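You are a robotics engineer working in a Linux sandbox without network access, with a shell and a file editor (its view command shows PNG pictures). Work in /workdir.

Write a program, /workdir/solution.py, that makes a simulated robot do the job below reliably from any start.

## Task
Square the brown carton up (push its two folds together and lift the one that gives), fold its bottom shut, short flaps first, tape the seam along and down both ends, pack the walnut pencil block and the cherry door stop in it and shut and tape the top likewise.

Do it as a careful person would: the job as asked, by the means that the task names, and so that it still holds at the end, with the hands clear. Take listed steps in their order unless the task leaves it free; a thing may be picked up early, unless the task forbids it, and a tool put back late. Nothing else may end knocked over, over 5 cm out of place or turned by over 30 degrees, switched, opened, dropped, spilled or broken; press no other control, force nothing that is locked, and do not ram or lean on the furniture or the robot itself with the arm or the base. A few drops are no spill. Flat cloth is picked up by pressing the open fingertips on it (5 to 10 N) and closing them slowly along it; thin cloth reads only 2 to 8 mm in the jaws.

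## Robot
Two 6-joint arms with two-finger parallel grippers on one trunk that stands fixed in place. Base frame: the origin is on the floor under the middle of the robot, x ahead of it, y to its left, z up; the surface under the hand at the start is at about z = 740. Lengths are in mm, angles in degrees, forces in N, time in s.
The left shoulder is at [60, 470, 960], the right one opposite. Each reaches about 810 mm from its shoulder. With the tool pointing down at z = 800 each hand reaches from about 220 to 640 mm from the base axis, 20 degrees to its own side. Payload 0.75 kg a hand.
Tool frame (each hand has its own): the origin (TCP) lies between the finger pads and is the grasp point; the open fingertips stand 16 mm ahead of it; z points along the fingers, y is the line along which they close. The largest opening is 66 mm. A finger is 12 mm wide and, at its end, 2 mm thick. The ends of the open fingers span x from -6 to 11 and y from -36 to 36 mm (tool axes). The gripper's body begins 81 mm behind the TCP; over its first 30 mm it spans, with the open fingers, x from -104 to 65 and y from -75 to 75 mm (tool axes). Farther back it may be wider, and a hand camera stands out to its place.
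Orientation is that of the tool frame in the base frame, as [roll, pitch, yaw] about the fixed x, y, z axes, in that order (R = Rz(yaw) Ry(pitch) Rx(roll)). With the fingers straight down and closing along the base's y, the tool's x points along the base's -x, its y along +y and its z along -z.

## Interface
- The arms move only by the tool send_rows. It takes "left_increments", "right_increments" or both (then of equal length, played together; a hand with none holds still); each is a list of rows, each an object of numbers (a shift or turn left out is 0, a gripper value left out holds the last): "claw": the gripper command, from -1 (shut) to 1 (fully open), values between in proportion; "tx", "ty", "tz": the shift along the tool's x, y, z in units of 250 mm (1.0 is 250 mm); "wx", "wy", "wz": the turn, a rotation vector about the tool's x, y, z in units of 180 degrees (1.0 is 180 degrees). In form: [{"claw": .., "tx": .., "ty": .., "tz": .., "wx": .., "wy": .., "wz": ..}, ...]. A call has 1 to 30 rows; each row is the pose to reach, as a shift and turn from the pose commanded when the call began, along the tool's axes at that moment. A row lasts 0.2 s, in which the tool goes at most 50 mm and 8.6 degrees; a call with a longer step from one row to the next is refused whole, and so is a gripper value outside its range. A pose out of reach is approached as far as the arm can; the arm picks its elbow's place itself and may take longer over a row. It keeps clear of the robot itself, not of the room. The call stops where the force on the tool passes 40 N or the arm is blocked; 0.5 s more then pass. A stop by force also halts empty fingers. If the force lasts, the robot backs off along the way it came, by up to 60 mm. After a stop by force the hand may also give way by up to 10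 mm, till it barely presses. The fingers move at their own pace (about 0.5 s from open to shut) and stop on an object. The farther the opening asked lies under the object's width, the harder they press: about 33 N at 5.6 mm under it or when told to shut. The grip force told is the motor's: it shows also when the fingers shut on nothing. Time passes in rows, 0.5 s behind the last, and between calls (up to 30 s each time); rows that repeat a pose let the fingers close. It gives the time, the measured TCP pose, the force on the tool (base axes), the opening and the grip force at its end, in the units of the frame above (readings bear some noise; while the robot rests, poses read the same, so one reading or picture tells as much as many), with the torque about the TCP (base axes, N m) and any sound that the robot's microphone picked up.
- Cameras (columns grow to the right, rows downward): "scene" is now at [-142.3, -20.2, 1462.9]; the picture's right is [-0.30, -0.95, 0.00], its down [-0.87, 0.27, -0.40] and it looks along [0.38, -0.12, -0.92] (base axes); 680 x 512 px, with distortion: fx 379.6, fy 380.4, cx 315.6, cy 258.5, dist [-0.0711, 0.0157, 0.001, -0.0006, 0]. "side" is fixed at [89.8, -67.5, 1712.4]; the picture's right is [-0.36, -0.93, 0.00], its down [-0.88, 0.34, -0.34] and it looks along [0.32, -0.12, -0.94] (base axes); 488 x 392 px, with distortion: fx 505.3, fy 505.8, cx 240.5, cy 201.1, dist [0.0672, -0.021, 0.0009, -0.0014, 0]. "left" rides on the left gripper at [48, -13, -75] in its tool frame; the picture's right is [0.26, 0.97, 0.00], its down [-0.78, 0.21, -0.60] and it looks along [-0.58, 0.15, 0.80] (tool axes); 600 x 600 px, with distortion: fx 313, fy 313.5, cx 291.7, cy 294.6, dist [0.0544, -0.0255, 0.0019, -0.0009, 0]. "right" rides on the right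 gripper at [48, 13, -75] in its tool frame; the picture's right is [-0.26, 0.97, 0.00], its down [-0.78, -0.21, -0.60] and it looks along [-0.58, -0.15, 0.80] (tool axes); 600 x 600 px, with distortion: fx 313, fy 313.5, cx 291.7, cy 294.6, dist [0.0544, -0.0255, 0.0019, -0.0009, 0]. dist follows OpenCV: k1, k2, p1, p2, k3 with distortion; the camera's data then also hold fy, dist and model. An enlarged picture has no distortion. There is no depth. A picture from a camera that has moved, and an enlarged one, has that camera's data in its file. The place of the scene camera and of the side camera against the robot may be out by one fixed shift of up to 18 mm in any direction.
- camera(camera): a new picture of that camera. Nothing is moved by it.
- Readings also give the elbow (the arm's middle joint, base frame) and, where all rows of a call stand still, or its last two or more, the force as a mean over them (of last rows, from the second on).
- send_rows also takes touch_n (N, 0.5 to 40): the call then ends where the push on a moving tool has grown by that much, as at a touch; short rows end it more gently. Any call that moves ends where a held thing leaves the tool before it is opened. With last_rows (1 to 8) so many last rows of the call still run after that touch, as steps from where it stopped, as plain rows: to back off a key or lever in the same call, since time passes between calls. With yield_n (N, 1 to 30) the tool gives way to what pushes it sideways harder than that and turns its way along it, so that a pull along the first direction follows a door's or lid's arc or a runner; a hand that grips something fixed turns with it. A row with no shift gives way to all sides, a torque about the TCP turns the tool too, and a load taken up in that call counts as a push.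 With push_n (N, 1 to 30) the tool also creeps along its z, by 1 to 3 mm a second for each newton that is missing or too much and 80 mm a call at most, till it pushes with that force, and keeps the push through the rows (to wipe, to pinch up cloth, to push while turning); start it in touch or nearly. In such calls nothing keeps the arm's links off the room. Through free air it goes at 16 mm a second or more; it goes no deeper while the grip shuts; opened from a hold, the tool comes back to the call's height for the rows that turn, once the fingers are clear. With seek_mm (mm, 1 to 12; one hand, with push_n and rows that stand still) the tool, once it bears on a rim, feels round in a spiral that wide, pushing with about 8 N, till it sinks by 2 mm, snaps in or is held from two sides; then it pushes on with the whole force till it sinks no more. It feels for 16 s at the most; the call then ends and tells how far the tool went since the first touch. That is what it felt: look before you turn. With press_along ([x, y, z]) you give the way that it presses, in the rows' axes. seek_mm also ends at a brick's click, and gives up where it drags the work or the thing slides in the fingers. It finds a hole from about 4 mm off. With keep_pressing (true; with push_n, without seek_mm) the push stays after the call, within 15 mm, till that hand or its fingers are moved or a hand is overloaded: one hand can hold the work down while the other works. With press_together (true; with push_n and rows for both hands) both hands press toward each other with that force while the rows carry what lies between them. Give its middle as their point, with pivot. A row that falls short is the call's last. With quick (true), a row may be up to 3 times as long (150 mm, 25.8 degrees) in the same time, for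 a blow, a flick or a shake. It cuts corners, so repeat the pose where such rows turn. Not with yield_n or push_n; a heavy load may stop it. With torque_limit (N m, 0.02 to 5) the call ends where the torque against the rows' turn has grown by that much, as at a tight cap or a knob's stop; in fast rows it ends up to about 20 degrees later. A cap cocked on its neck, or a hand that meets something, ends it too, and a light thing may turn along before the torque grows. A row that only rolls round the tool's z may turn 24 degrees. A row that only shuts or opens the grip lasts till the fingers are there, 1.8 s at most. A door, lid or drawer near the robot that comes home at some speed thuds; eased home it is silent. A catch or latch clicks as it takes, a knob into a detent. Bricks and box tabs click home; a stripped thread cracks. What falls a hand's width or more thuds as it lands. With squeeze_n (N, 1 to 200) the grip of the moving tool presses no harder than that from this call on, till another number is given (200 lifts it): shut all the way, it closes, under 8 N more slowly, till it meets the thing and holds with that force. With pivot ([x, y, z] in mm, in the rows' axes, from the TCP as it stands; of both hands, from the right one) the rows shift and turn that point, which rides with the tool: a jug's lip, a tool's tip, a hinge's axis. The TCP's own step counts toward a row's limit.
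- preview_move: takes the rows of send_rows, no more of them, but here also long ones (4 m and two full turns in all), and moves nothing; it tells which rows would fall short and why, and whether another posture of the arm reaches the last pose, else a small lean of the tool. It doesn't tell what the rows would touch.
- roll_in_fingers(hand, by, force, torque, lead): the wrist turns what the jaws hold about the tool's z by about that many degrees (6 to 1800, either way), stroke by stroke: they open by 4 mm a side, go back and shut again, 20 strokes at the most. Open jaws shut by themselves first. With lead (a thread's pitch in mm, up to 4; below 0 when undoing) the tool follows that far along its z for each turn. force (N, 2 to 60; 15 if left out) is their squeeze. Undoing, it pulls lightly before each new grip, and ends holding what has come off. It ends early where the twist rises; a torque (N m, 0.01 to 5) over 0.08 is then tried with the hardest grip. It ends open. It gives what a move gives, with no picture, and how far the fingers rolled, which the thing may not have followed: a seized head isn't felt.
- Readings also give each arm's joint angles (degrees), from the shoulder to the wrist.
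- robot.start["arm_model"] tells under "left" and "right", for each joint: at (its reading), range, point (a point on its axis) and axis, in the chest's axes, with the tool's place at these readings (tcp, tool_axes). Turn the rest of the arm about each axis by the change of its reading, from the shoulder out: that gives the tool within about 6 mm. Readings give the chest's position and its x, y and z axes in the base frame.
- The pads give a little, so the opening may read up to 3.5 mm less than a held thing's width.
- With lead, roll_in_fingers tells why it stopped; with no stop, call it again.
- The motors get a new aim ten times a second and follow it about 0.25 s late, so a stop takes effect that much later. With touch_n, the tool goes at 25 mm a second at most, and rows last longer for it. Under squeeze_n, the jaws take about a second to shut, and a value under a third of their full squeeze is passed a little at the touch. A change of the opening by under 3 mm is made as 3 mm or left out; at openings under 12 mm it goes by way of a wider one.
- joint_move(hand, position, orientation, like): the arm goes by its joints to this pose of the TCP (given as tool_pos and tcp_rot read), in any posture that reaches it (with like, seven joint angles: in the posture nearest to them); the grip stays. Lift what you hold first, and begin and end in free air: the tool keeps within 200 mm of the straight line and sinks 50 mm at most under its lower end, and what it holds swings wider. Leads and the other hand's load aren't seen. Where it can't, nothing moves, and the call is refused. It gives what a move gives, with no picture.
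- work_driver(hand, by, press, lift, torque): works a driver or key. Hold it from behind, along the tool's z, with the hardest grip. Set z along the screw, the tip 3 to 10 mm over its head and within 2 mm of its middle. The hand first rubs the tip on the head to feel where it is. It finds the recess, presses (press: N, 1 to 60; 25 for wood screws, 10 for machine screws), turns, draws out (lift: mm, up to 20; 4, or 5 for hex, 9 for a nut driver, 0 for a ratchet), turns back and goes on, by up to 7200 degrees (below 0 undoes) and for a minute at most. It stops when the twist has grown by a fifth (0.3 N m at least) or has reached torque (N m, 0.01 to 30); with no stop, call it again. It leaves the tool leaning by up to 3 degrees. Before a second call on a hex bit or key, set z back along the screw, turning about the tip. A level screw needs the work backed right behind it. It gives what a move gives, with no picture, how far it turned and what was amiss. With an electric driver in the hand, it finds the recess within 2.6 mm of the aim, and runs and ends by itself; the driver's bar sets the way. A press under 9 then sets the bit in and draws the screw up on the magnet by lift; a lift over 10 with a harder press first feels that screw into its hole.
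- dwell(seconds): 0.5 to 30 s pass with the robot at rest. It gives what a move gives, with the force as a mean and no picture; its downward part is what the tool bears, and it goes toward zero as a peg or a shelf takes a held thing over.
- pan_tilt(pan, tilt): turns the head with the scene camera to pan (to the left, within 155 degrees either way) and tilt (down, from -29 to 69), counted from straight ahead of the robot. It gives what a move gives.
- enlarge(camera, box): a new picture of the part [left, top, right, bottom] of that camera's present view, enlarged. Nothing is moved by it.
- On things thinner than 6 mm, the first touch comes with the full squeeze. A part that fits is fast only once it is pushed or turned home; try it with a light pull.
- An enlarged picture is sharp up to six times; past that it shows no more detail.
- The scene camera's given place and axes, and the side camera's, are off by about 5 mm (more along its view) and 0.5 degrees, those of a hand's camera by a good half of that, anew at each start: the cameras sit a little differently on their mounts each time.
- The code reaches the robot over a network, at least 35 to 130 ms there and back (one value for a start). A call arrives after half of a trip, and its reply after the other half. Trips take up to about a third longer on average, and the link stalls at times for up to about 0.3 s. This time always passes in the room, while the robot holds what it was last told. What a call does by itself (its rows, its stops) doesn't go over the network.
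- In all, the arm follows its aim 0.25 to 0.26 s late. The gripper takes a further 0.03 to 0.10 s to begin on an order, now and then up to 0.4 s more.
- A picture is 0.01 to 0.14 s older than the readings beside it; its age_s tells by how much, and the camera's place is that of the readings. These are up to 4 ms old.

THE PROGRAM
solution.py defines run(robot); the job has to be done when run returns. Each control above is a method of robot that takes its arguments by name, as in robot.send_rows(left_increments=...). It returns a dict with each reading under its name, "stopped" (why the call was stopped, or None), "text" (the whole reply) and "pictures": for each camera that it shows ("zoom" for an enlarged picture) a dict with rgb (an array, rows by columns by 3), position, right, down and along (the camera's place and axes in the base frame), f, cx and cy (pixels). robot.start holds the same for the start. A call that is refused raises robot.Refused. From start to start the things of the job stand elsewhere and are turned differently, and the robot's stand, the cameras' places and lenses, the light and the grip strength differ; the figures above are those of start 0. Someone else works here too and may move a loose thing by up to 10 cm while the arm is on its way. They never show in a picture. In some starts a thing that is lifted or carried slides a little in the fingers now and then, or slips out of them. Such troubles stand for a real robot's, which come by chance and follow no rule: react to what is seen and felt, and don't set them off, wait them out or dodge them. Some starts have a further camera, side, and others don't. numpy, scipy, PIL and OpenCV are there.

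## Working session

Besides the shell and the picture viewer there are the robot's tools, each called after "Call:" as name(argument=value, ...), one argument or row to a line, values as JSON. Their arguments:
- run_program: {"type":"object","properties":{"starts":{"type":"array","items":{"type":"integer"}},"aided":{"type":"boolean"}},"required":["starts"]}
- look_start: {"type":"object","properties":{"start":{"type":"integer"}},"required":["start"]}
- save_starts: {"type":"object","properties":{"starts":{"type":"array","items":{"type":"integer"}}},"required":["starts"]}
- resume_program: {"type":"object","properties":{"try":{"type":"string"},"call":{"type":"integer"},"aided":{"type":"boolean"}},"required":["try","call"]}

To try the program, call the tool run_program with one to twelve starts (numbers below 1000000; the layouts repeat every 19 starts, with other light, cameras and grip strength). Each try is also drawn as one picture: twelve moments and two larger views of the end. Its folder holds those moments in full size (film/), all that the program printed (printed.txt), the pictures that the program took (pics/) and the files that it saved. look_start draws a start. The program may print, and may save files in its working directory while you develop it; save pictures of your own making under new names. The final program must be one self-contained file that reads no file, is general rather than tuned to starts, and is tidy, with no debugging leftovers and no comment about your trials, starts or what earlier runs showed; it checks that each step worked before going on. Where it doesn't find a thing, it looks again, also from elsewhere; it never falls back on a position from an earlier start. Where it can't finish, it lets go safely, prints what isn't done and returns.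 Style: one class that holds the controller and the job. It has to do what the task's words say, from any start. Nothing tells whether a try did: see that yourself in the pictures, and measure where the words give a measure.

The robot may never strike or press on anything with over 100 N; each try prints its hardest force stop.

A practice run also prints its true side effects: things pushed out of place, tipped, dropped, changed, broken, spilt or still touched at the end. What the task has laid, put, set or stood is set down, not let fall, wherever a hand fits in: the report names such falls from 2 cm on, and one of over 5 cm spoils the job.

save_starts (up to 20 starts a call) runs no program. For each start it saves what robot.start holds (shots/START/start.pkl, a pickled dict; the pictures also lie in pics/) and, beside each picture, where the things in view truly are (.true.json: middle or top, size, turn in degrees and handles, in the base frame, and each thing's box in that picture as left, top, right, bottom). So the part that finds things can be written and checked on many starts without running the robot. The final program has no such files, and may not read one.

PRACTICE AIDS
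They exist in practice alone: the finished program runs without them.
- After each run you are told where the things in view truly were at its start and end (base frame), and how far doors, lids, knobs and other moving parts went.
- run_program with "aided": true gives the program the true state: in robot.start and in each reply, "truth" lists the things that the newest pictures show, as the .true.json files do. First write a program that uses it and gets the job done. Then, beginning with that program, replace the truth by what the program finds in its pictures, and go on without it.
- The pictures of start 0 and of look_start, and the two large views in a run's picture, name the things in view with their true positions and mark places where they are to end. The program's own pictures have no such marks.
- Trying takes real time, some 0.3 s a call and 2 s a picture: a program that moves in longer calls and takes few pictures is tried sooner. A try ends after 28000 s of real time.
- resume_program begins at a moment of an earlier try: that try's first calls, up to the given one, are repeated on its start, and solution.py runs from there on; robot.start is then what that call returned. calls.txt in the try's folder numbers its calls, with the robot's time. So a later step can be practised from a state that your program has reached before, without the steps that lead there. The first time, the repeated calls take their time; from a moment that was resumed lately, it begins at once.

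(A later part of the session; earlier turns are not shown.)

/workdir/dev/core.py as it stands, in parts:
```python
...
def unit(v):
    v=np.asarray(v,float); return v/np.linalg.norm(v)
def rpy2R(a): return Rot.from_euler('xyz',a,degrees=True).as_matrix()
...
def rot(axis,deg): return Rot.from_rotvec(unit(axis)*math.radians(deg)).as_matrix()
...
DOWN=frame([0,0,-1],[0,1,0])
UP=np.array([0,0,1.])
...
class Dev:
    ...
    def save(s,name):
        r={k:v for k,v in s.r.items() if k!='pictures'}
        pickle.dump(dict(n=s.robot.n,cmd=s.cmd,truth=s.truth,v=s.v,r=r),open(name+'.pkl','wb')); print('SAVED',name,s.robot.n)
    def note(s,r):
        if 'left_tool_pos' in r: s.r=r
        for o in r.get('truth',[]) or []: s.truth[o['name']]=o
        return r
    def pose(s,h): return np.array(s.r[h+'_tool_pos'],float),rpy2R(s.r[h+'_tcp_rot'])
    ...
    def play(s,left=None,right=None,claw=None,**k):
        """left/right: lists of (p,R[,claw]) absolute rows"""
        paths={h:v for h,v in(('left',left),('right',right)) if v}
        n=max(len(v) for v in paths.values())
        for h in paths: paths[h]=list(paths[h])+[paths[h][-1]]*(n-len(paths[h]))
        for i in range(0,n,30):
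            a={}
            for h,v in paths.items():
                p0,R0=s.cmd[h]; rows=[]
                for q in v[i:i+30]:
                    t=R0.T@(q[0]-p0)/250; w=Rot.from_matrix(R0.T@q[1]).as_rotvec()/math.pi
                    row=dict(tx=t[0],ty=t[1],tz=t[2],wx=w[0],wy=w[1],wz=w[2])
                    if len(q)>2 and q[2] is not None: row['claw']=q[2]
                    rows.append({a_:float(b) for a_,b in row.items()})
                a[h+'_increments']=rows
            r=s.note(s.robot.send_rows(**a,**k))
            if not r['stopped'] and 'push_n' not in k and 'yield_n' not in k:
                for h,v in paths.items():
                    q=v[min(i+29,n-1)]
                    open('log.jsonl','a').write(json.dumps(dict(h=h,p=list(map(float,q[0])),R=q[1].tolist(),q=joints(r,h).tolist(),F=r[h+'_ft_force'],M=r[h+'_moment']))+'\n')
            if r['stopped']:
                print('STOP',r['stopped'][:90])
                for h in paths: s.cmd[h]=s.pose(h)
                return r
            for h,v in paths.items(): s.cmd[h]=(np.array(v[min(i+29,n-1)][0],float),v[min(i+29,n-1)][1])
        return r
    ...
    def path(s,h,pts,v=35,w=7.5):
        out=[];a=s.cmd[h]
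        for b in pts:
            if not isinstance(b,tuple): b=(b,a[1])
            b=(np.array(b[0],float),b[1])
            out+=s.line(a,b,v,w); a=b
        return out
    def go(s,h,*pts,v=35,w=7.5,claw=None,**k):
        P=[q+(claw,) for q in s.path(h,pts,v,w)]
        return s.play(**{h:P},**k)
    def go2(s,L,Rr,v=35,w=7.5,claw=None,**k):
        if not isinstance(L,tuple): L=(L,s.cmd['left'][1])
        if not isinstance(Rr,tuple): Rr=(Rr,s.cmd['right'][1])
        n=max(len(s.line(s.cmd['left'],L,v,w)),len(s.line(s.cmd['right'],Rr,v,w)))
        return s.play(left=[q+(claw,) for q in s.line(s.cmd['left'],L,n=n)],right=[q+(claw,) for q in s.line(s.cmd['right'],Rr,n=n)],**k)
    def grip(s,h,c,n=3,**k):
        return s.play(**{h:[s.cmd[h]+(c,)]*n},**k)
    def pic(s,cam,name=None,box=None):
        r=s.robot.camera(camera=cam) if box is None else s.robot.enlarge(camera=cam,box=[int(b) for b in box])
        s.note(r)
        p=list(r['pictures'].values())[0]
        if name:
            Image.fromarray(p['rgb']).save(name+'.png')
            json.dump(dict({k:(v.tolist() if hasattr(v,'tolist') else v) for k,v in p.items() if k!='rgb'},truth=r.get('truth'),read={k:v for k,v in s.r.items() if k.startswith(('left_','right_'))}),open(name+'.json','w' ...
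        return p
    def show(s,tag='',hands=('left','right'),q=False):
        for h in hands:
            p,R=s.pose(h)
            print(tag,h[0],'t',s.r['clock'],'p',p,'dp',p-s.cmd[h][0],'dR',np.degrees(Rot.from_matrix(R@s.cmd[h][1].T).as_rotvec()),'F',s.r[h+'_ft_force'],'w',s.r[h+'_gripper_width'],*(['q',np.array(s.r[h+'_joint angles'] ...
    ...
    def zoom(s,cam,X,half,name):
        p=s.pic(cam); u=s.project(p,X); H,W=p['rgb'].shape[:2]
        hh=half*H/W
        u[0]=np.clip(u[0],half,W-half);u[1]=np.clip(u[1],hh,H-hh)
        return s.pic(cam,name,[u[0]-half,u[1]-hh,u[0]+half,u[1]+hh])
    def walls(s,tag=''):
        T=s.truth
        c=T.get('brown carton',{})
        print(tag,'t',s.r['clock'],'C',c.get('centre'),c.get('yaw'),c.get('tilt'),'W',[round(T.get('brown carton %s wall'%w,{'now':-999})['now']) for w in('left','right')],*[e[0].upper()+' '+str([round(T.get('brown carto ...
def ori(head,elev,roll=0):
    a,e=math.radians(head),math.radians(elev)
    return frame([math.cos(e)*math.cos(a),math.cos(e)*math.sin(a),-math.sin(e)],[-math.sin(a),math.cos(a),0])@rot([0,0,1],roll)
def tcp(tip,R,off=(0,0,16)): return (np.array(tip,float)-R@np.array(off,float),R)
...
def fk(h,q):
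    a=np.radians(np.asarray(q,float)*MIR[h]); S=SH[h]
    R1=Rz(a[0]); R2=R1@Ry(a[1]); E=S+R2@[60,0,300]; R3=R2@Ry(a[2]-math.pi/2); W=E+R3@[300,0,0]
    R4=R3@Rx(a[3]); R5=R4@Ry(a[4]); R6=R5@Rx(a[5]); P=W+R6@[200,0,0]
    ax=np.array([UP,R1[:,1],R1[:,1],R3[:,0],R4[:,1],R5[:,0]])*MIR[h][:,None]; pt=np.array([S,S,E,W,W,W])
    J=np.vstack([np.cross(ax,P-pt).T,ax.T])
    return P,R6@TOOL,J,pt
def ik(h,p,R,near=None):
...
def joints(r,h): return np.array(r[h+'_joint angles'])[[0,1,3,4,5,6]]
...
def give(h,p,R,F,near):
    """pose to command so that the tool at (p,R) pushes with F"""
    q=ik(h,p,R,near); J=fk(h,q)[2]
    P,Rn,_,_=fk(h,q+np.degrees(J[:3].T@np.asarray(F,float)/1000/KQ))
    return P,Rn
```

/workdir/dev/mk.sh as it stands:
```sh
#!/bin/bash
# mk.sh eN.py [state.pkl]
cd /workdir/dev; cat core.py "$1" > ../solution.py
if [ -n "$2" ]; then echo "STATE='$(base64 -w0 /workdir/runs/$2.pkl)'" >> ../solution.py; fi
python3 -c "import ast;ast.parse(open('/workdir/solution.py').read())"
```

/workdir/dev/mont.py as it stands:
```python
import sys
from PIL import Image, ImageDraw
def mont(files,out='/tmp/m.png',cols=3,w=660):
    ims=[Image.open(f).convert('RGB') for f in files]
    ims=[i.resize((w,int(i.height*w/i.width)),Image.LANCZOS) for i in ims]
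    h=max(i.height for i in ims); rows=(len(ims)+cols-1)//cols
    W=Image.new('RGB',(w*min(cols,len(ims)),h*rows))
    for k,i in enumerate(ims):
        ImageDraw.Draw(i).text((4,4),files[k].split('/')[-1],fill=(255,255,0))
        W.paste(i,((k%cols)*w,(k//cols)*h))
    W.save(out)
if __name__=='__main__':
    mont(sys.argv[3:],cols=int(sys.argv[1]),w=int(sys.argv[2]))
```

```bash
cd /workdir/dev; cat > e8.py <<'E'
def run(robot):
    d=Dev(robot); d.note(d.robot.camera(camera='scene')); d.walls()
    off=(2.5,0,16)
    def tip(h):
        p,R=d.pose(h); return p+R@np.array(off)
    A=tip('left'); C=tip('right'); u=C-A; u[2]=0; L=np.linalg.norm(u); u=unit(u)
    RR=d.pose('right')[1]; RL=d.pose('left')[1]; q={h:joints(d.r,h) for h in d.cmd}
    W=lambda:d.truth['brown carton left wall']['now']
    def Cp(th):
        a=math.radians(th); p=A+(L-360+2+210+150*math.cos(a))*u; p[2]=749+150*math.sin(a); return p
    for th,F in ((20,18),(35,11),(50,5),(62,2)):
        d.go2(give('left',*tcp([A[0],A[1],743],RL,off),F*u,q['left']),give('right',*tcp(Cp(th)+[0,0,6],RR,off),-F*u,q['right']),v=8); print(tip('left')-A,tip('right')-Cp(th),d.r['right_ft_force']); d.walls(th)
        if W()<th-15: return
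    d.save('s62')
    def Wp(th):
        a=math.radians(th); return Cp(th)+(-math.cos(a)*u-math.sin(a)*UP)*15+(math.sin(a)*u-math.cos(a)*UP)*4+[0,0,8]
    d.go('right',*[tcp(Wp(t)+8*u,RR,off) for t in np.linspace(60,15,8)],v=8); d.walls('rel')
    for th,hold in ((90,0),(108,0),(108,15)):
        t0=W()
        if t0<15: return
        d.go('right',tcp(Wp(t0-12)+15*u,RR,off),v=20)
        d.go('right',*[tcp(Wp(t),RR,off) for t in np.linspace(t0,th,6)],v=8); d.show('',['right']); d.walls('push%d'%th)
        if hold: d.note(d.robot.dwell(seconds=hold)); d.walls()
        d.go('right',*[tcp(Wp(t)+8*u,RR,off) for t in np.linspace(th,30,8)],v=8); d.walls('rel')
    d.zoom('scene',A+100*u+50*UP,130,'e'); d.save('s')
E
./mk.sh e8.py 016_start15/s
```

```text
(no output)
```

Call:
resume_program(
  try="016_start15",
  call=36,
  aided=true,
)

```text
start 15: the program ran to its end; ended at 116 s after 18 calls; force stops 0; side effects: order is still touched; picture: runs/019_start15/film.png
truly, at the start (base frame, mm): brown carton middle [445.0, -130.0, 742.0], turned -90.0 degrees; walnut pencil block middle [553.0, 168.0, 759.0], turned -99.0 degrees; brown carton inside top [400.0, -130.0, 818.0], turned -90.0 degrees; cherry door stop middle [381.0, 168.0, 757.0], turned 78.0 degrees; brown carton left bottom flap middle [360.0, -100.0, 748.0], turned to 0.0 degrees (shut 90.0, open 0.0); brown carton front bottom flap middle [356.0, -130.0, 742.0], turned to 0.0 degrees (shut 90.0, open 0.0); brown carton left wall middle [445.0, -100.0, 748.0], turned to 2.0 degrees (shut 90.0, open 0.0); brown carton back bottom flap middle [356.0, -280.0, 751.0], turned to 0.0 degrees (shut 90.0, open 0.0); brown carton back wall middle [445.0, -280.0, 751.0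], turned to 178.0 degrees (shut 90.0, open 0.0); brown carton right bottom flap middle [360.0, -310.0, 744.0], turned to -0.0 degrees (shut 90.0, open 0.0); brown carton left top flap middle [530.0, -100.0, 748.0], turned to 0.0 degrees (shut 90.0, open 0.0); brown carton front top flap middle [534.0, -130.0, 742.0], turned to 0.0 degrees (shut 90.0, open 0.0); brown carton right wall middle [445.0, -310.0, 744.0], turned to 2.0 degrees (shut 90.0, open 0.0); brown carton back top flap middle [534.0, -280.0, 751.0], turned to 0.0 degrees (shut 90.0, open 0.0); red tape gun middle [465.0, -480.0, 769.0], turned 0.0 degrees; carton leaflet middle [745.0, -130.0, 873.0], turned -90.0 degrees
truly, at the end (base frame, mm): brown carton middle [460.0, -68.0, 742.0], turned -99.0 degrees; walnut pencil block middle [553.0, 168.0, 759.0], turned -99.0 degrees; brown carton inside top [416.0, -62.0, 818.0], turned -99.0 degrees; cherry door stop middle [381.0, 168.0, 757.0], turned 78.0 degrees; brown carton left wall middle [466.0, -32.0, 775.0], turned to 23.2 degrees (shut 90.0, open 0.0); brown carton left top flap middle [550.0, -45.0, 775.0], turned to 0.0 degrees (shut 90.0, open 0.0); brown carton left bottom flap middle [382.0, -19.0, 775.0], turned to 0.0 degrees (shut 90.0, open 0.0); brown carton right wall middle [434.0, -241.0, 772.0], turned to 23.2 degrees (shut 90.0, open 0.0); brown carton front top flap middle [548.0, -82.0, 742.0], turned to 0.0 degrees (shut 90.0, open 0.0); brown carton front bottom flap middle [372.0, -55.0, 742.0], turned to 0.1 degrees (shut 90.0, open 0.0); red tape gun middle [465.0, -480.0, 769.0], turned 0.0 degrees; brown carton right bottom flap middle [350.0, -228.0, 771.0], turned to -0.0 degrees (shut 90.0, open 0.0); brown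 carton right top flap middle [518.0, -254.0, 771.0], turned to -0.0 degrees (shut 90.0, open 0.0); brown carton back wall middle [439.0, -205.0, 805.0], turned to 156.8 degrees (shut 90.0, open 0.0); brown carton back bottom flap middle [352.0, -191.0, 805.0], turned to 0.0 degrees (shut 90.0, open 0.0); brown carton back top flap middle [527.0, -218.0, 805.0], turned to 0.0 degrees (shut 90.0, open 0.0)
truly, parts that move: brown carton left bottom flap turns from 90 (shut) to 0 (open) degrees: 0 at the start, 0 to 0 on the way, 0 at the end; brown carton front bottom flap turns from 90 (shut) to 0 (open) degrees: 0 at the start, 0 to 0.1 on the way, 0.1 at the end; brown carton left wall turns from 90 (shut) to 0 (open) degrees: 2 at the start, 2 to 72.5 on the way, 23.2 at the end; brown carton back bottom flap turns from 90 (shut) to 0 (open) degrees: 0 at the start, 0 to 0 on the way, 0 at the end; brown carton back wall turns from 90 (shut) to 0 (open) degrees: 178 at the start, 107.5 to 178 on the way, 156.8 at the end; brown carton right bottom flap turns from 90 (shut) to 0 (open) degrees: -0 at the start, -0 to -0 on the way, -0 at the end; brown carton left top flap turns from 90 (shut) to 0 (open) degrees: 0 at the start, 0 to 0 on the way, 0 at the end; brown carton front top flap turns from 90 (shut) to 0 (open) degrees: 0 at the start, 0 to 0 on the way, 0 at the end
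 t 49.0 C [460.0, -72.0, 744.0] -98.0 1 W [8, 8] B [0, 0, 0, 0] T [0, 0, 0, 0]
[-0.1 -1.6 -1.1] [-2.4  2.4  1.3] [0.1, -12.1, 0.1]
20 t 50.7 C [458.0, -73.0, 743.0] -99.0 1 W [23, 23] B [0, 0, 0, 0] T [0, 0, 0, 0]
[-1.9  0.1 -3.3] [-8.2  3.5 -2.4] [-1.2, -6.7, -0.1]
35 t 52.3 C [455.0, -72.0, 742.0] -100.0 0 W [35, 35] B [0, 0, 0, 0] T [0, 0, 0, 0]
[-2.1  0.4 -3.5] [-6.5 -1.7 -6.5] [-0.2, -5.2, -1.0]
50 t 54.1 C [455.0, -72.0, 742.0] -100.0 0 W [48, 48] B [0, 0, 0, 0] T [0, 0, 0, 0]
[-2.1  0.8 -3.6] [-4.5 -5.4 -6.3] [0.0, -3.4, -0.2]
62 t 55.5 C [456.0, -72.0, 742.0] -99.0 0 W [59, 59] B [0, 0, 0, 0] T [0, 0, 0, 0]
SAVED s62 41
rel t 59.5 C [458.0, -72.0, 742.0] -98.0 0 W [16, 16] B [0, 0, 0, 0] T [0, 0, 0, 0]
 r t 66.7 p [ 429.7 -224.1  891.1] dp [ -4.7 -28.  -12.8] dR [-0.1  0.7  0. ] F [-2.1, -3.0, 2.0] w 0.0
push90 t 66.7 C [458.0, -69.0, 746.0] -100.0 2 W [72, 72] B [0, 0, 0, 0] T [0, 0, 0, 0]
rel t 71.7 C [460.0, -68.0, 742.0] -99.0 0 W [23, 23] B [0, 0, 0, 0] T [0, 0, 0, 0]
 r t 79.1 p [ 428.  -203.3  889.5] dp [-10.  -48.9  -9.1] dR [0.2 0.  0.8] F [-1.3, -1.6, 0.1] w 0.0
push108 t 79.1 C [460.0, -68.0, 742.0] -99.0 0 W [23, 23] B [0, 0, 0, 0] T [0, 0, 0, 0]
rel t 85.5 C [460.0, -68.0, 742.0] -99.0 0 W [23, 23] B [0, 0, 0, 0] T [0, 0, 0, 0]
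 r t 93.3 p [ 428.9 -203.4  889.9] dp [ -9.1 -49.   -8.7] dR [0.2 0.  0.8] F [-2.6, -1.5, 1.0] w 0.0
push108 t 93.3 C [460.0, -68.0, 742.0] -99.0 0 W [23, 23] B [0, 0, 0, 0] T [0, 0, 0, 0]
 t 108.9 C [460.0, -68.0, 742.0] -99.0 0 W [23, 23] B [0, 0, 0, 0] T [0, 0, 0, 0]
rel t 115.3 C [460.0, -68.0, 742.0] -99.0 0 W [23, 23] B [0, 0, 0, 0] T [0, 0, 0, 0]
SAVED s 54
```

```bash
cd /workdir; python3 - <<'E'
import sys; sys.path.insert(0,'dev')
from core import *
L=[json.loads(l) for l in open('runs/019_start15/log.jsonl')]
for l in L:
    if l['h']=='right': print(np.array(l['p']),np.array(l['q']),ik('right',np.array(l['p']),np.array(l['R']),np.array(l['q'])))
E
ls runs/00[2-6]*/*.png | grep -v film
```

```text
[ 413.6 -304.2  823.3] [  2.2  21.  128.3  75.3  40.6 141.6] [  5.9  19.8 128.2  75.8  41.5 141.7]
[ 418.5 -297.   856.4] [  5.7  15.4 127.8  69.5  40.9 152.4] [  7.7  14.2 127.   69.8  41.2 152.6]
[ 423.6 -280.1  883.6] [  9.7  12.1 125.4  64.5  40.3 163.2] [ 11.   10.5 124.7  64.8  40.3 163.1]
[ 427.4 -259.   900.2] [ 13.7  10.5 123.   61.4  39.  170.7] [ 14.7   9.2 122.2  61.5  39.1 170.9]
[ 422.6 -331.1  800. ] [  1.7  23.5 128.   78.1  39.1 136.7] [  2.4  23.2 128.4  78.6  39.1 136.8]
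[ 421.7 -341.5  774.4] [  0.6  28.2 128.1  82.4  39.1 129.3] [  0.5  27.9 128.2  82.6  39.2 129.5]
[ 434.4 -196.1  903.9] [ 20.4  12.4 119.4  62.1  35.1 175. ] [  24.3   12.8  115.8   59.1   33.7 -178.3]
[ 423.7 -318.6  833. ] [  1.   18.4 128.4  72.4  41.3 143.1] [  4.6  17.5 127.9  72.8  39.5 146.7]
[ 421.9 -339.8  791.5] [ -2.8  26.1 128.7  78.2  41.3 130.9] [  0.8  24.7 128.5  79.3  39.5 134. ]
[ 438.  -154.4  898.6] [ 23.5  13.7 118.2  63.7  33.3 175. ] [  29.8   16.8  110.8   57.5   30.6 -172.5]
[ 423.7 -318.6  833. ] [ -3.8  18.4 128.8  70.3  43.9 140.6] [  4.6  17.5 127.9  72.8  39.5 146.7]
[ 421.9 -339.8  791.5] [ -7.4  26.4 128.8  75.1  43.6 129.6] [  0.8  24.7 128.5  79.3  39.5 134. ]
[ 438.  -154.4  898.6] [ 23.3  13.7 118.1  63.6  33.4 175. ] [  29.8   16.8  110.8   57.5   30.6 -172.5]
[ 423.7 -318.6  833. ] [ -3.7  18.6 128.7  70.4  43.8 140.6] [  4.6  17.5 127.9  72.8  39.5 146.7]
runs/002_start4/a_scene.png
runs/002_start4/carton_zoom.png
runs/002_start4/gun_zoom.png
runs/002_start4/leaf_zoom.png
runs/003_start14/g_all.png
runs/003_start14/g_front.png
runs/003_start14/g_left.png
runs/003_start14/g_right.png
runs/003_start14/g_right2.png
runs/003_start14/g_top.png
runs/004_start14/a.png
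runs/004_start14/b.png
runs/004_start14/b_l.png
runs/004_start14/b_r.png
runs/004_start14/c_r.png
runs/004_start14/d20.png
runs/004_start14/d60.png
runs/005_start14/d25.png
runs/005_start14/d55.png
runs/005_start14/d85.png
runs/005_start14/e.png
runs/006_start15/A1.png
runs/006_start15/A2.png
runs/006_start15/A3.png
runs/006_start15/C1.png
runs/006_start15/C2.png
runs/006_start15/M.png
```

```bash
cd /workdir; python3 dev/mont.py 3 600 runs/003_start14/g_all.png runs/003_start14/g_front.png runs/003_start14/g_left.png runs/003_start14/g_right.png runs/003_start14/g_top.png runs/002_start4/leaf_zoom.png
```

```text
(no output)
```

View /tmp/m.png

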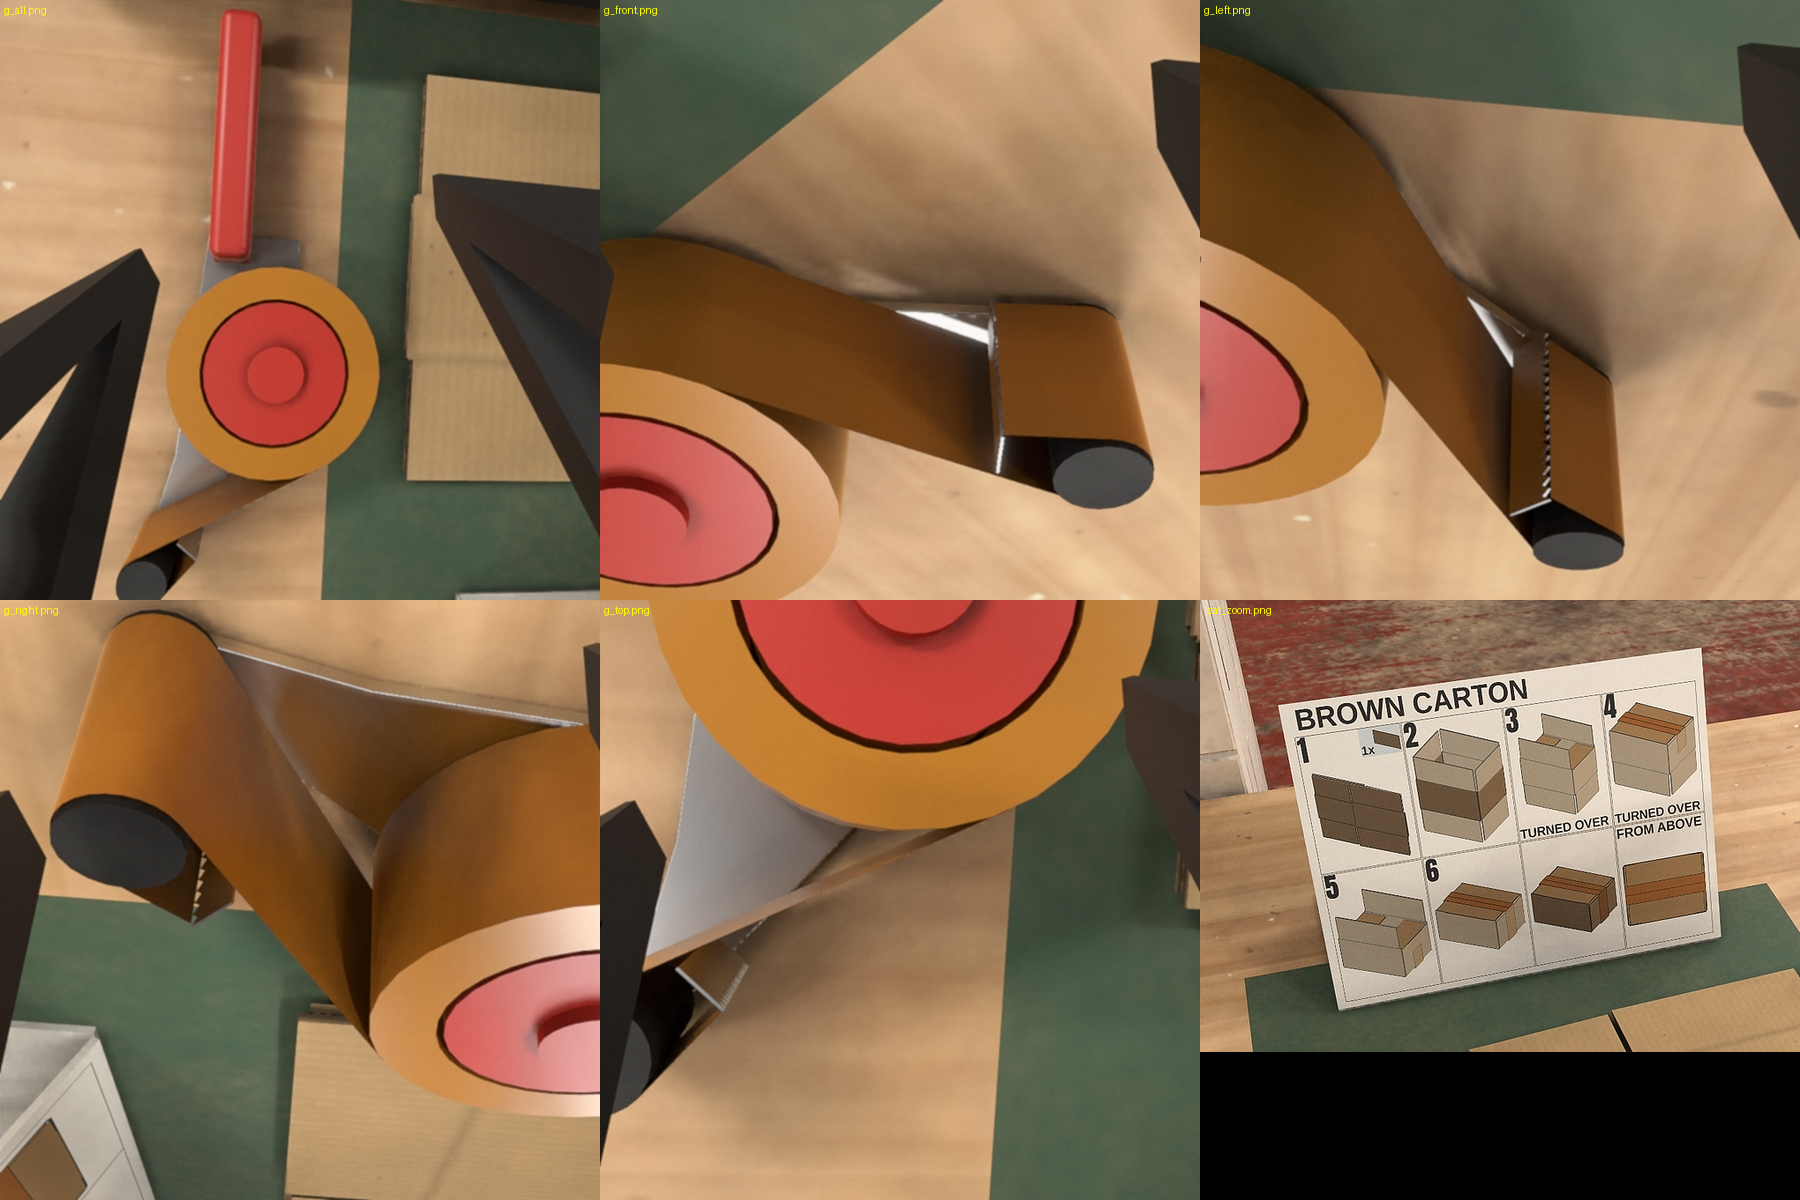

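```bash
cd /workdir/dev; python3 - <<'E'
s=open('core.py').read()
s=s.replace("""    def show(s,tag""","""    def check(s,h,rows):
        for r_ in rows:
            q=ik(h,r_[0],r_[1])
            if q is None or margin(h,q)<2: print('LIMIT',h,r_[0],q); return False
        return True
    def jrows(s,h,b,v=40,w=7.5):
        qa=ik(h,*s.cmd[h]); qb=ik(h,*b)
        if qb is None or margin(h,qb)<2: raise RuntimeError('unreachable %s %s %s'%(h,b[0],qb))
        n=1
        while True:
            rows=[fk(h,qa+(qb-qa)*t)[:2] for t in np.arange(n+1)/n]
            if all(np.linalg.norm(y[0]-x[0])<v and np.degrees(Rot.from_matrix(x[1].T@y[1]).magnitude())<w for x,y in zip(rows,rows[1:])) and np.abs(qb-qa).max()/n<12: return rows[1:]
            n+=1
    def mv(s,h,b,claw=None,**k):
        return s.play(**{h:[q+(claw,) for q in s.jrows(h,b)]},**k)
    def mv2(s,L,Rr,claw=None,**k):
        return s.play(left=[q+(claw,) for q in s.jrows('left',L)],right=[q+(claw,) for q in s.jrows('right',Rr)],**k)
    def tip(s,h,off=(2.5,0,16)):
        p,R=s.pose(h); return p+R@np.array(off,float)
    def show(s,tag""")
s=s.replace("""        n=max(len(v) for v in paths.values())
""","""        n=max(len(v) for v in paths.values())
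        for h in paths:
            if not s.check(h,paths[h]): raise RuntimeError('limit')
""")
s+='''LO=np.array([-175,-104,2,-175,-105,-175.]);HI=np.array([175,70,178,175,126,175.])
def margin(h,q): return min((q-LO).min(),(HI-q).min(),abs(q[4])-5)
'''
open('core.py','w').write(s)
E
cat > e9.py <<'E'
def run(robot):
    d=Dev(robot)
    d.note(d.robot.pan_tilt(pan=-20,tilt=55)); d.pic('scene')
    g=d.truth['red tape gun']; G=rot(UP,g['yaw']); gc=np.array(g['centre'])
    def gun(tag):
        g=d.truth['red tape gun']; p,R=d.pose('right')
        print(tag,'t',d.r['clock'],'gun in tool',R.T@(np.array(g['centre'])-p),'handle',R.T@(np.array(g['handles'][0])-p),g['yaw'],g['tilt'],'dp',p-d.cmd['right'][0],'dR',np.degrees(Rot.from_matrix(R@d.cmd['right'][1].T).as_rotvec()),'F',d.r['right_ft_force'],d.r['right_moment'],d.r['right_gripper_width'])
    c=np.array(d.truth['brown carton']['centre'])
    d.mv('left',tcp([c[0],-45,830],ori(-90,50)))
    Rg=G@DOWN; P=gc+G@[-68,-17,0]; P[2]=740+16+6
    d.mv('right',(P+[0,0,110],Rg)); d.go('right',P+[0,0,40],v=20); e=d.pose('right')[0]-d.cmd['right'][0]
    d.go('right',P-e,v=10); gun('open'); d.grip('right',-1,n=5); gun('shut')
    d.go('right',P+[0,0,60],v=8); gun('lift'); d.zoom('scene',P,110,'lift')
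    d.go('right',P+[0,0,260],v=20); gun('high')
    Rt=Rg.T@G; nose=Rg.T@(gc+G@[142,-51,0]-P); print('nose',nose)
    def at(X,al):
        Gw=rot([1,0,0],-al)@np.column_stack([[0,0,-1],[0,-1,0],[-1,0,0]]); R=Gw@Rt.T
        return (np.array(X,float)-R@nose,R)
    print(ik('right',*at([c[0],-300,830],20)))
    d.mv('right',at([c[0],-300,830],20)); gun('upright'); d.pic('scene','up')
    d.go('left',tcp([c[0],-45,738],ori(-90,50)),v=10); d.show('',['left'])
    d.v.update(Rt=Rt,nose=nose,c=c); d.save('up')
    for z in (790,775,770,765,760,755):
        d.go('right',at([c[0],-300,z],20),v=5); gun(z)
    d.zoom('left',[c[0],-300,760],120,'touch')
    for y in (-280,-250,-220,-190):
        d.go('right',at([c[0],y,755],20),v=5); gun(y)
    print(d.r['text'][:1500])
    d.zoom('scene',[c[0],-250,760],90,'laid'); d.save('laid')
    print([k for k in d.truth])
E
./mk.sh e9.py; cd ..; python3 - <<'E'
import sys; sys.path.insert(0,'dev')
from core import *
import pickle
s=pickle.load(open('shots/15/start.pkl','rb'))
for h in('left','right'):
    print(joints(s,h),ik(h,s[h+'_tool_pos'],rpy2R(s[h+'_tcp_rot'])),[j['range'] for j in s['arm_model'][h]['joints']] if 'joints' in s['arm_model'][h] else s['arm_model'][h])
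E
```

```text
[ 61.3  22.   58.5   0.2 100.5  61.1] [ 61.3  21.9  58.6   0.1 100.5  61.1] {'at': [61.31, 22.0, 0.01, 58.48, 0.18, 100.48, 61.06], 'range': [[-175.0, 175.0], [-104.0, 70.0], [0.0, 0.0], [2.0, 178.0], [-175.0, 175.0], [-105.0, 126.0], [-175.0, 175.0]], 'point': [[60.0, 470.0, -48.0], [60.0, 470.0, 0.0], [60.0, 470.0, 0.0], [140.5, 323.0, 255.8], [235.1, 149.9, 288.9], [282.5, 63.4, 305.5], [281.4, 64.8, 200.7]], 'axis': [[0.0, 0.0, -1.0], [0.8772, 0.48, 0.0], [0.0, 0.0, 0.0], [0.8772, 0.48, 0.0], [-0.4734, 0.8652, -0.1654], [0.8775, 0.4796, -0.0031], [0.0108, -0.0133, 0.9999]], 'slides': [False, False, False, False, False, False, False], 'tcp': [280.4, 66.1, 105.7], 'tool_axes': [[-0.9999, 0.0041, 0.01], [0.0042, 0.9999, 0.0132], [-0.01, 0.0132, -0.9999]]}
[51.6 14.8 83.9  0.  82.2 51.3] [51.6 14.7 83.9 -0.  82.2 51.4] {'at': [51.61, 14.78, 0.0, 83.86, 0.0, 82.19, 51.32], 'range': [[-175.0, 175.0], [-104.0, 70.0], [0.0, 0.0], [2.0, 178.0], [-175.0, 175.0], [-105.0, 126.0], [-175.0, 175.0]], 'point': [[60.0, -470.0, -48.1], [60.0, -470.0, 0.0], [60.0, -470.0, 0.0], [143.3, -364.9, 274.9], [266.1, -209.9, 244.8], [327.5, -132.4, 229.8], [326.5, -133.6, 125.1]], 'axis': [[0.0, 0.0, 1.0], [-0.7838, 0.621, 0.0], [0.0, 0.0, 0.0], [-0.7838, 0.621, 0.0], [0.6139, 0.7749, -0.1503], [-0.7838, 0.621, 0.0], [-0.009, -0.0114, -0.9999]], 'slides': [False, False, False, False, False, False, False], 'tcp': [325.7, -134.7, 30.1], 'tool_axes': [[-1.0, -0.0043, 0.0083], [-0.0044, 0.9999, -0.0114], [-0.0082, -0.0114, -0.9999]]}
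```

Call:
run_program(
  starts=[15],
  aided=true,
)

```text
start 15: the program ran to its end; ended at 42 s after 28 calls; force stops 0; side effects: order left is still touched; order gun is still touched; picture: runs/020_start15/film.png
truly, at the start (base frame, mm): brown carton middle [445.0, -130.0, 742.0], turned -90.0 degrees; walnut pencil block middle [553.0, 168.0, 759.0], turned -99.0 degrees; brown carton inside top [400.0, -130.0, 818.0], turned -90.0 degrees; cherry door stop middle [381.0, 168.0, 757.0], turned 78.0 degrees; brown carton left bottom flap middle [360.0, -100.0, 748.0], turned to 0.0 degrees (shut 90.0, open 0.0); brown carton front bottom flap middle [356.0, -130.0, 742.0], turned to 0.0 degrees (shut 90.0, open 0.0); brown carton left wall middle [445.0, -100.0, 748.0], turned to 2.0 degrees (shut 90.0, open 0.0); brown carton back bottom flap middle [356.0, -280.0, 751.0], turned to 0.0 degrees (shut 90.0, open 0.0); brown carton back wall middle [445.0, -280.0, 751.0], turned to 178.0 degrees (shut 90.0, open 0.0); brown carton right bottom flap middle [360.0, -310.0, 744.0], turned to -0.0 degrees (shut 90.0, open 0.0); brown carton left top flap middle [530.0, -100.0, 748.0], turned to 0.0 degrees (shut 90.0, open 0.0); brown carton front top flap middle [534.0, -130.0, 742.0], turned to 0.0 degrees (shut 90.0, open 0.0); brown carton right wall middle [445.0, -310.0, 744.0], turned to 2.0 degrees (shut 90.0, open 0.0); brown carton back top flap middle [534.0, -280.0, 751.0], turned to 0.0 degrees (shut 90.0, open 0.0); red tape gun middle [465.0, -480.0, 769.0], turned 0.0 degrees; carton leaflet middle [745.0, -130.0, 873.0], turned -90.0 degrees
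truly, at the end (base frame, mm): brown carton middle [448.0, -136.0, 742.0], turned -91.0 degrees; walnut pencil block middle [553.0, 168.0, 759.0], turned -99.0 degrees; brown carton inside top [404.0, -135.0, 819.0], turned -91.0 degrees; cherry door stop middle [381.0, 168.0, 757.0], turned 78.0 degrees; brown carton left wall middle [449.0, -105.0, 748.0], turned to 2.0 degrees (shut 90.0, open 0.0); red tape gun middle [490.0, -171.0, 911.0], turned -16.0 degrees; brown carton left top flap middle [534.0, -107.0, 748.0], turned to 0.0 degrees (shut 90.0, open 0.0); brown carton left bottom flap middle [364.0, -104.0, 748.0], turned to 0.0 degrees (shut 90.0, open 0.0); brown carton front top flap middle [537.0, -137.0, 742.0], turned to 0.0 degrees (shut 90.0, open 0.0); brown carton front bottom flap middle [360.0, -134.0, 742.0], turned to 0.0 degrees (shut 90.0, open 0.0); brown carton back wall middle [446.0, -285.0, 751.0], turned to 178.0 degrees (shut 90.0, open 0.0); brown carton back top flap middle [535.0, -287.0, 751.0], turned to 0.0 degrees (shut 90.0, open 0.0); brown carton back bottom flap middle [357.0, -284.0, 751.0], turned to 0.0 degrees (shut 90.0, open 0.0); brown carton right wall middle [445.0, -316.0, 744.0], turned to 2.0 degrees (shut 90.0, open 0.0); brown carton right bottom flap middle [360.0, -314.0, 744.0], turned to -0.0 degrees (shut 90.0, open 0.0); carton leaflet middle [745.0, -130.0, 873.0], turned -90.0 degrees
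truly, parts that move: brown carton left bottom flap turns from 90 (shut) to 0 (open) degrees: 0 at the start, 0 to 0 on the way, 0 at the end; brown carton front bottom flap turns from 90 (shut) to 0 (open) degrees: 0 at the start, 0 to 0 on the way, 0 at the end; brown carton left wall turns from 90 (shut) to 0 (open) degrees: 2 at the start, 2 to 2 on the way, 2 at the end; brown carton back bottom flap turns from 90 (shut) to 0 (open) degrees: 0 at the start, 0 to 0 on the way, 0 at the end; brown carton back wall turns from 90 (shut) to 0 (open) degrees: 178 at the start, 178 to 178 on the way, 178 at the end; brown carton right bottom flap turns from 90 (shut) to 0 (open) degrees: -0 at the start, -0 to -0 on the way, -0 at the end; brown carton left top flap turns from 90 (shut) to 0 (open) degrees: 0 at the start, 0 to 0 on the way, 0 at the end; brown carton front top flap turns from 90 (shut) to 0 (open) degrees: 0 at the start, 0 to 0 on the way, 0 at the end
handle [ 16.5 -11.4 -22.5] -15.0 129 dp [ 0.3 -1.  -0.3] dR [ 1.6  0.7 -0.2] F [0.6, 0.8, -2.1] [0.15, 0.37, 0.01] 21.6
765 t 33.2 gun in tool [-53.2   0.2  41.1] handle [ 16.2 -11.3 -22.8] -15.0 129 dp [ 0.6 -0.8 -0.1] dR [ 1.7  0.7 -0.3] F [-0.3, 0.3, -1.9] [0.16, 0.33, 0.0] 21.6
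760 t 34.0 gun in tool [-53.6  -0.   41.3] handle [ 17.1 -12.  -22.6] -15.0 129 dp [ 0.4 -0.8 -0.7] dR [ 1.6  0.7 -0.3] F [-0.1, -0.1, -2.9] [0.2, 0.32, 0.01] 21.6
755 t 34.8 gun in tool [-53.2   0.1  41.2] handle [ 16.3 -11.5 -22.6] -15.0 129 dp [ 0.4  0.  -0.1] dR [ 1.6  0.7 -0.1] F [0.6, 0.4, -2.5] [0.18, 0.34, -0.03] 21.6
-280 t 36.7 gun in tool [-53.7   0.2  40.3] handle [ 16.8 -11.9 -22.7] -15.0 129 dp [-0.5 -3.6 -2.5] dR [ 1.5  0.9 -0.2] F [-1.6, -2.2, -2.1] [0.14, 0.24, 0.07] 21.6
-250 t 38.5 gun in tool [-52.4   0.3  40.2] handle [ 16.9 -11.3 -22.8] -15.0 129 dp [-1.4 -3.  -2.8] dR [ 1.5  0.9 -0.1] F [-0.8, -2.2, -3.3] [0.15, 0.28, 0.07] 21.6
-220 t 40.3 gun in tool [-52.9   1.2  39.3] handle [ 16.9 -11.  -23.6] -15.0 129 dp [ 0.4 -3.8 -1.8] dR [ 1.4  0.7 -0.2] F [-0.6, -2.9, -3.1] [0.18, 0.17, 0.03] 21.6
-190 t 42.1 gun in tool [-52.5   1.2  38.8] handle [ 17.3 -10.8 -24.1] -16.0 129 dp [-0.1 -2.8 -3.2] dR [ 1.3  0.7 -0.2] F [-0.8, -2.7, -3.9] [0.16, 0.17, 0.03] 21.6
clock: 42.1
left_tool_pos: [448.8, -40.4, 764.7]
left_tcp_rot: [178.7, 41.4, 88.7]
left_ft_force: [-2.0, 2.1, 9.2]
left_moment: [0.03, -0.22, 0.0]
left_gripper_width: 65.8
left_finger_force: 0.0
left_joint angles: [44.3, 57.6, 0.0, 63.7, 49.5, 37.9, -81.1]
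left_elbow: [264.0, 271.1, 1070.0]
right_tool_pos: [451.9, -152.9, 960.8]
right_tcp_rot: [92.3, -71.3, 87.6]
right_ft_force: [-0.8, -2.7, -3.9]
right_moment: [0.16, 0.17, 0.03]
right_gripper_width: 21.6
right_finger_force: 33.1
right_joint angles: [58.8, 26.8, 0.0, 115.6, -115.1, 71.1, -52.2]
right_elbow: [157.0, -309.1, 1201.1]
right joints allow a turn about the tool's z of: [230.0, -120.0]
chest position: [-0.1, -0.2, 960.1]
chest axes: [[1.0, 0.0, 0.0001], [0.0, 1.0, 0.0], [-0.0001, 0.0, 1.0]]
head pan, tilt: [-20.1, 55.0]
SAVED laid 28
['brown carton', 'walnut pencil block', 'brown carton inside', 'cherry door stop', 'brown carton left bottom flap', 'brown carton front bottom flap', 'brown carton left wall', 'brown carton back bottom flap', 'brown carton back wall', 'brown carton right bottom flap', 'brown carton left top flap', 'brown carton front top flap', 'brown carton right wall', 'brown carton back top flap', 'red tape gun', 'carton leaflet']
```

```bash
cd /workdir; head -12 runs/020_start15/printed.txt | cut -c1-220; python3 dev/mont.py 2 700 runs/020_start15/lift.png runs/020_start15/up.png runs/020_start15/touch.png runs/020_start15/laid.png
```

```text
open t 11.6 gun in tool [-69.1  14.5  -8.2] handle [25.  -2.  -8.8] 0.0 0 dp [2.2 5.2 1.6] dR [ 0.9 -0.2  0.3] F [0.2, 0.6, 0.7] [0.01, 0.09, 0.01] 66.0
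shut t 13.4 gun in tool [-68.5  17.6  -8.4] handle [25.4  1.4 -9.4] -1.0 0 dp [2.7 4.6 1.1] dR [ 1.  -0.4 -0.1] F [1.0, 0.6, 4.4] [0.15, 0.16, -0.03] 21.7
lift t 15.6 gun in tool [-68.8  17.5   8.6] handle [ 21.8   1.7 -13. ] -1.0 15 dp [ -7.6   3.5 -10.7] dR [ 1.1  1.7 -0.1] F [-0.5, 0.4, -5.3] [-0.11, 0.11, 0.0] 21.7
high t 18.7 gun in tool [-51.   11.4  56.8] handle [  0.8  -0.8 -21.7] -4.0 58 dp [ -2.    2.3 -14.7] dR [1.2 2.  0.1] F [1.3, -0.7, -5.9] [-0.03, 0.21, -0.01] 21.6
nose [-210.  -34.   -7.]
[  47.5    3.3  133.  -123.5   62.2  -55.1]
upright t 25.0 gun in tool [-52.7   3.   41.6] handle [ 16.8 -10.1 -22.4] -15.0 130 dp [ 1.1 -3.8 -0.2] dR [ 2.5  0.5 -0.6] F [0.6, 0.2, -2.6] [0.17, 0.25, -0.07] 21.6
 l t 28.0 p [448.  -39.5 765.1] dp [ 3.  -4.8 14.8] dR [-1.2 -0.7 -0.4] F [-5.5, 5.9, 11.0] w 65.5
SAVED up 14
790 t 30.4 gun in tool [-52.8   1.5  40.7] handle [ 16.9 -10.8 -22.3] -15.0 129 dp [ 0.  -1.6 -0.9] dR [ 1.7  0.7 -0.4] F [0.7, 0.9, -1.8] [0.19, 0.33, 0.01] 21.6
775 t 31.6 gun in tool [-52.8   0.2  40.6] handle [ 16.7 -11.4 -22.2] -15.0 129 dp [ 0.  -1.  -0.5] dR [ 1.7  0.7 -0.2] F [-0.2, 1.5, -2.4] [0.14, 0.37, -0.03] 21.6
770 t 32.4 gun in tool [-53.    0.1  40.3] handle [ 16.5 -11.4 -22.5] -15.0 129 dp [ 0.3 -1.  -0.3] dR [ 1.6  0.7 -0.2] F [0.6, 0.8, -2.1] [0.15, 0.37, 0.01] 21.6
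```

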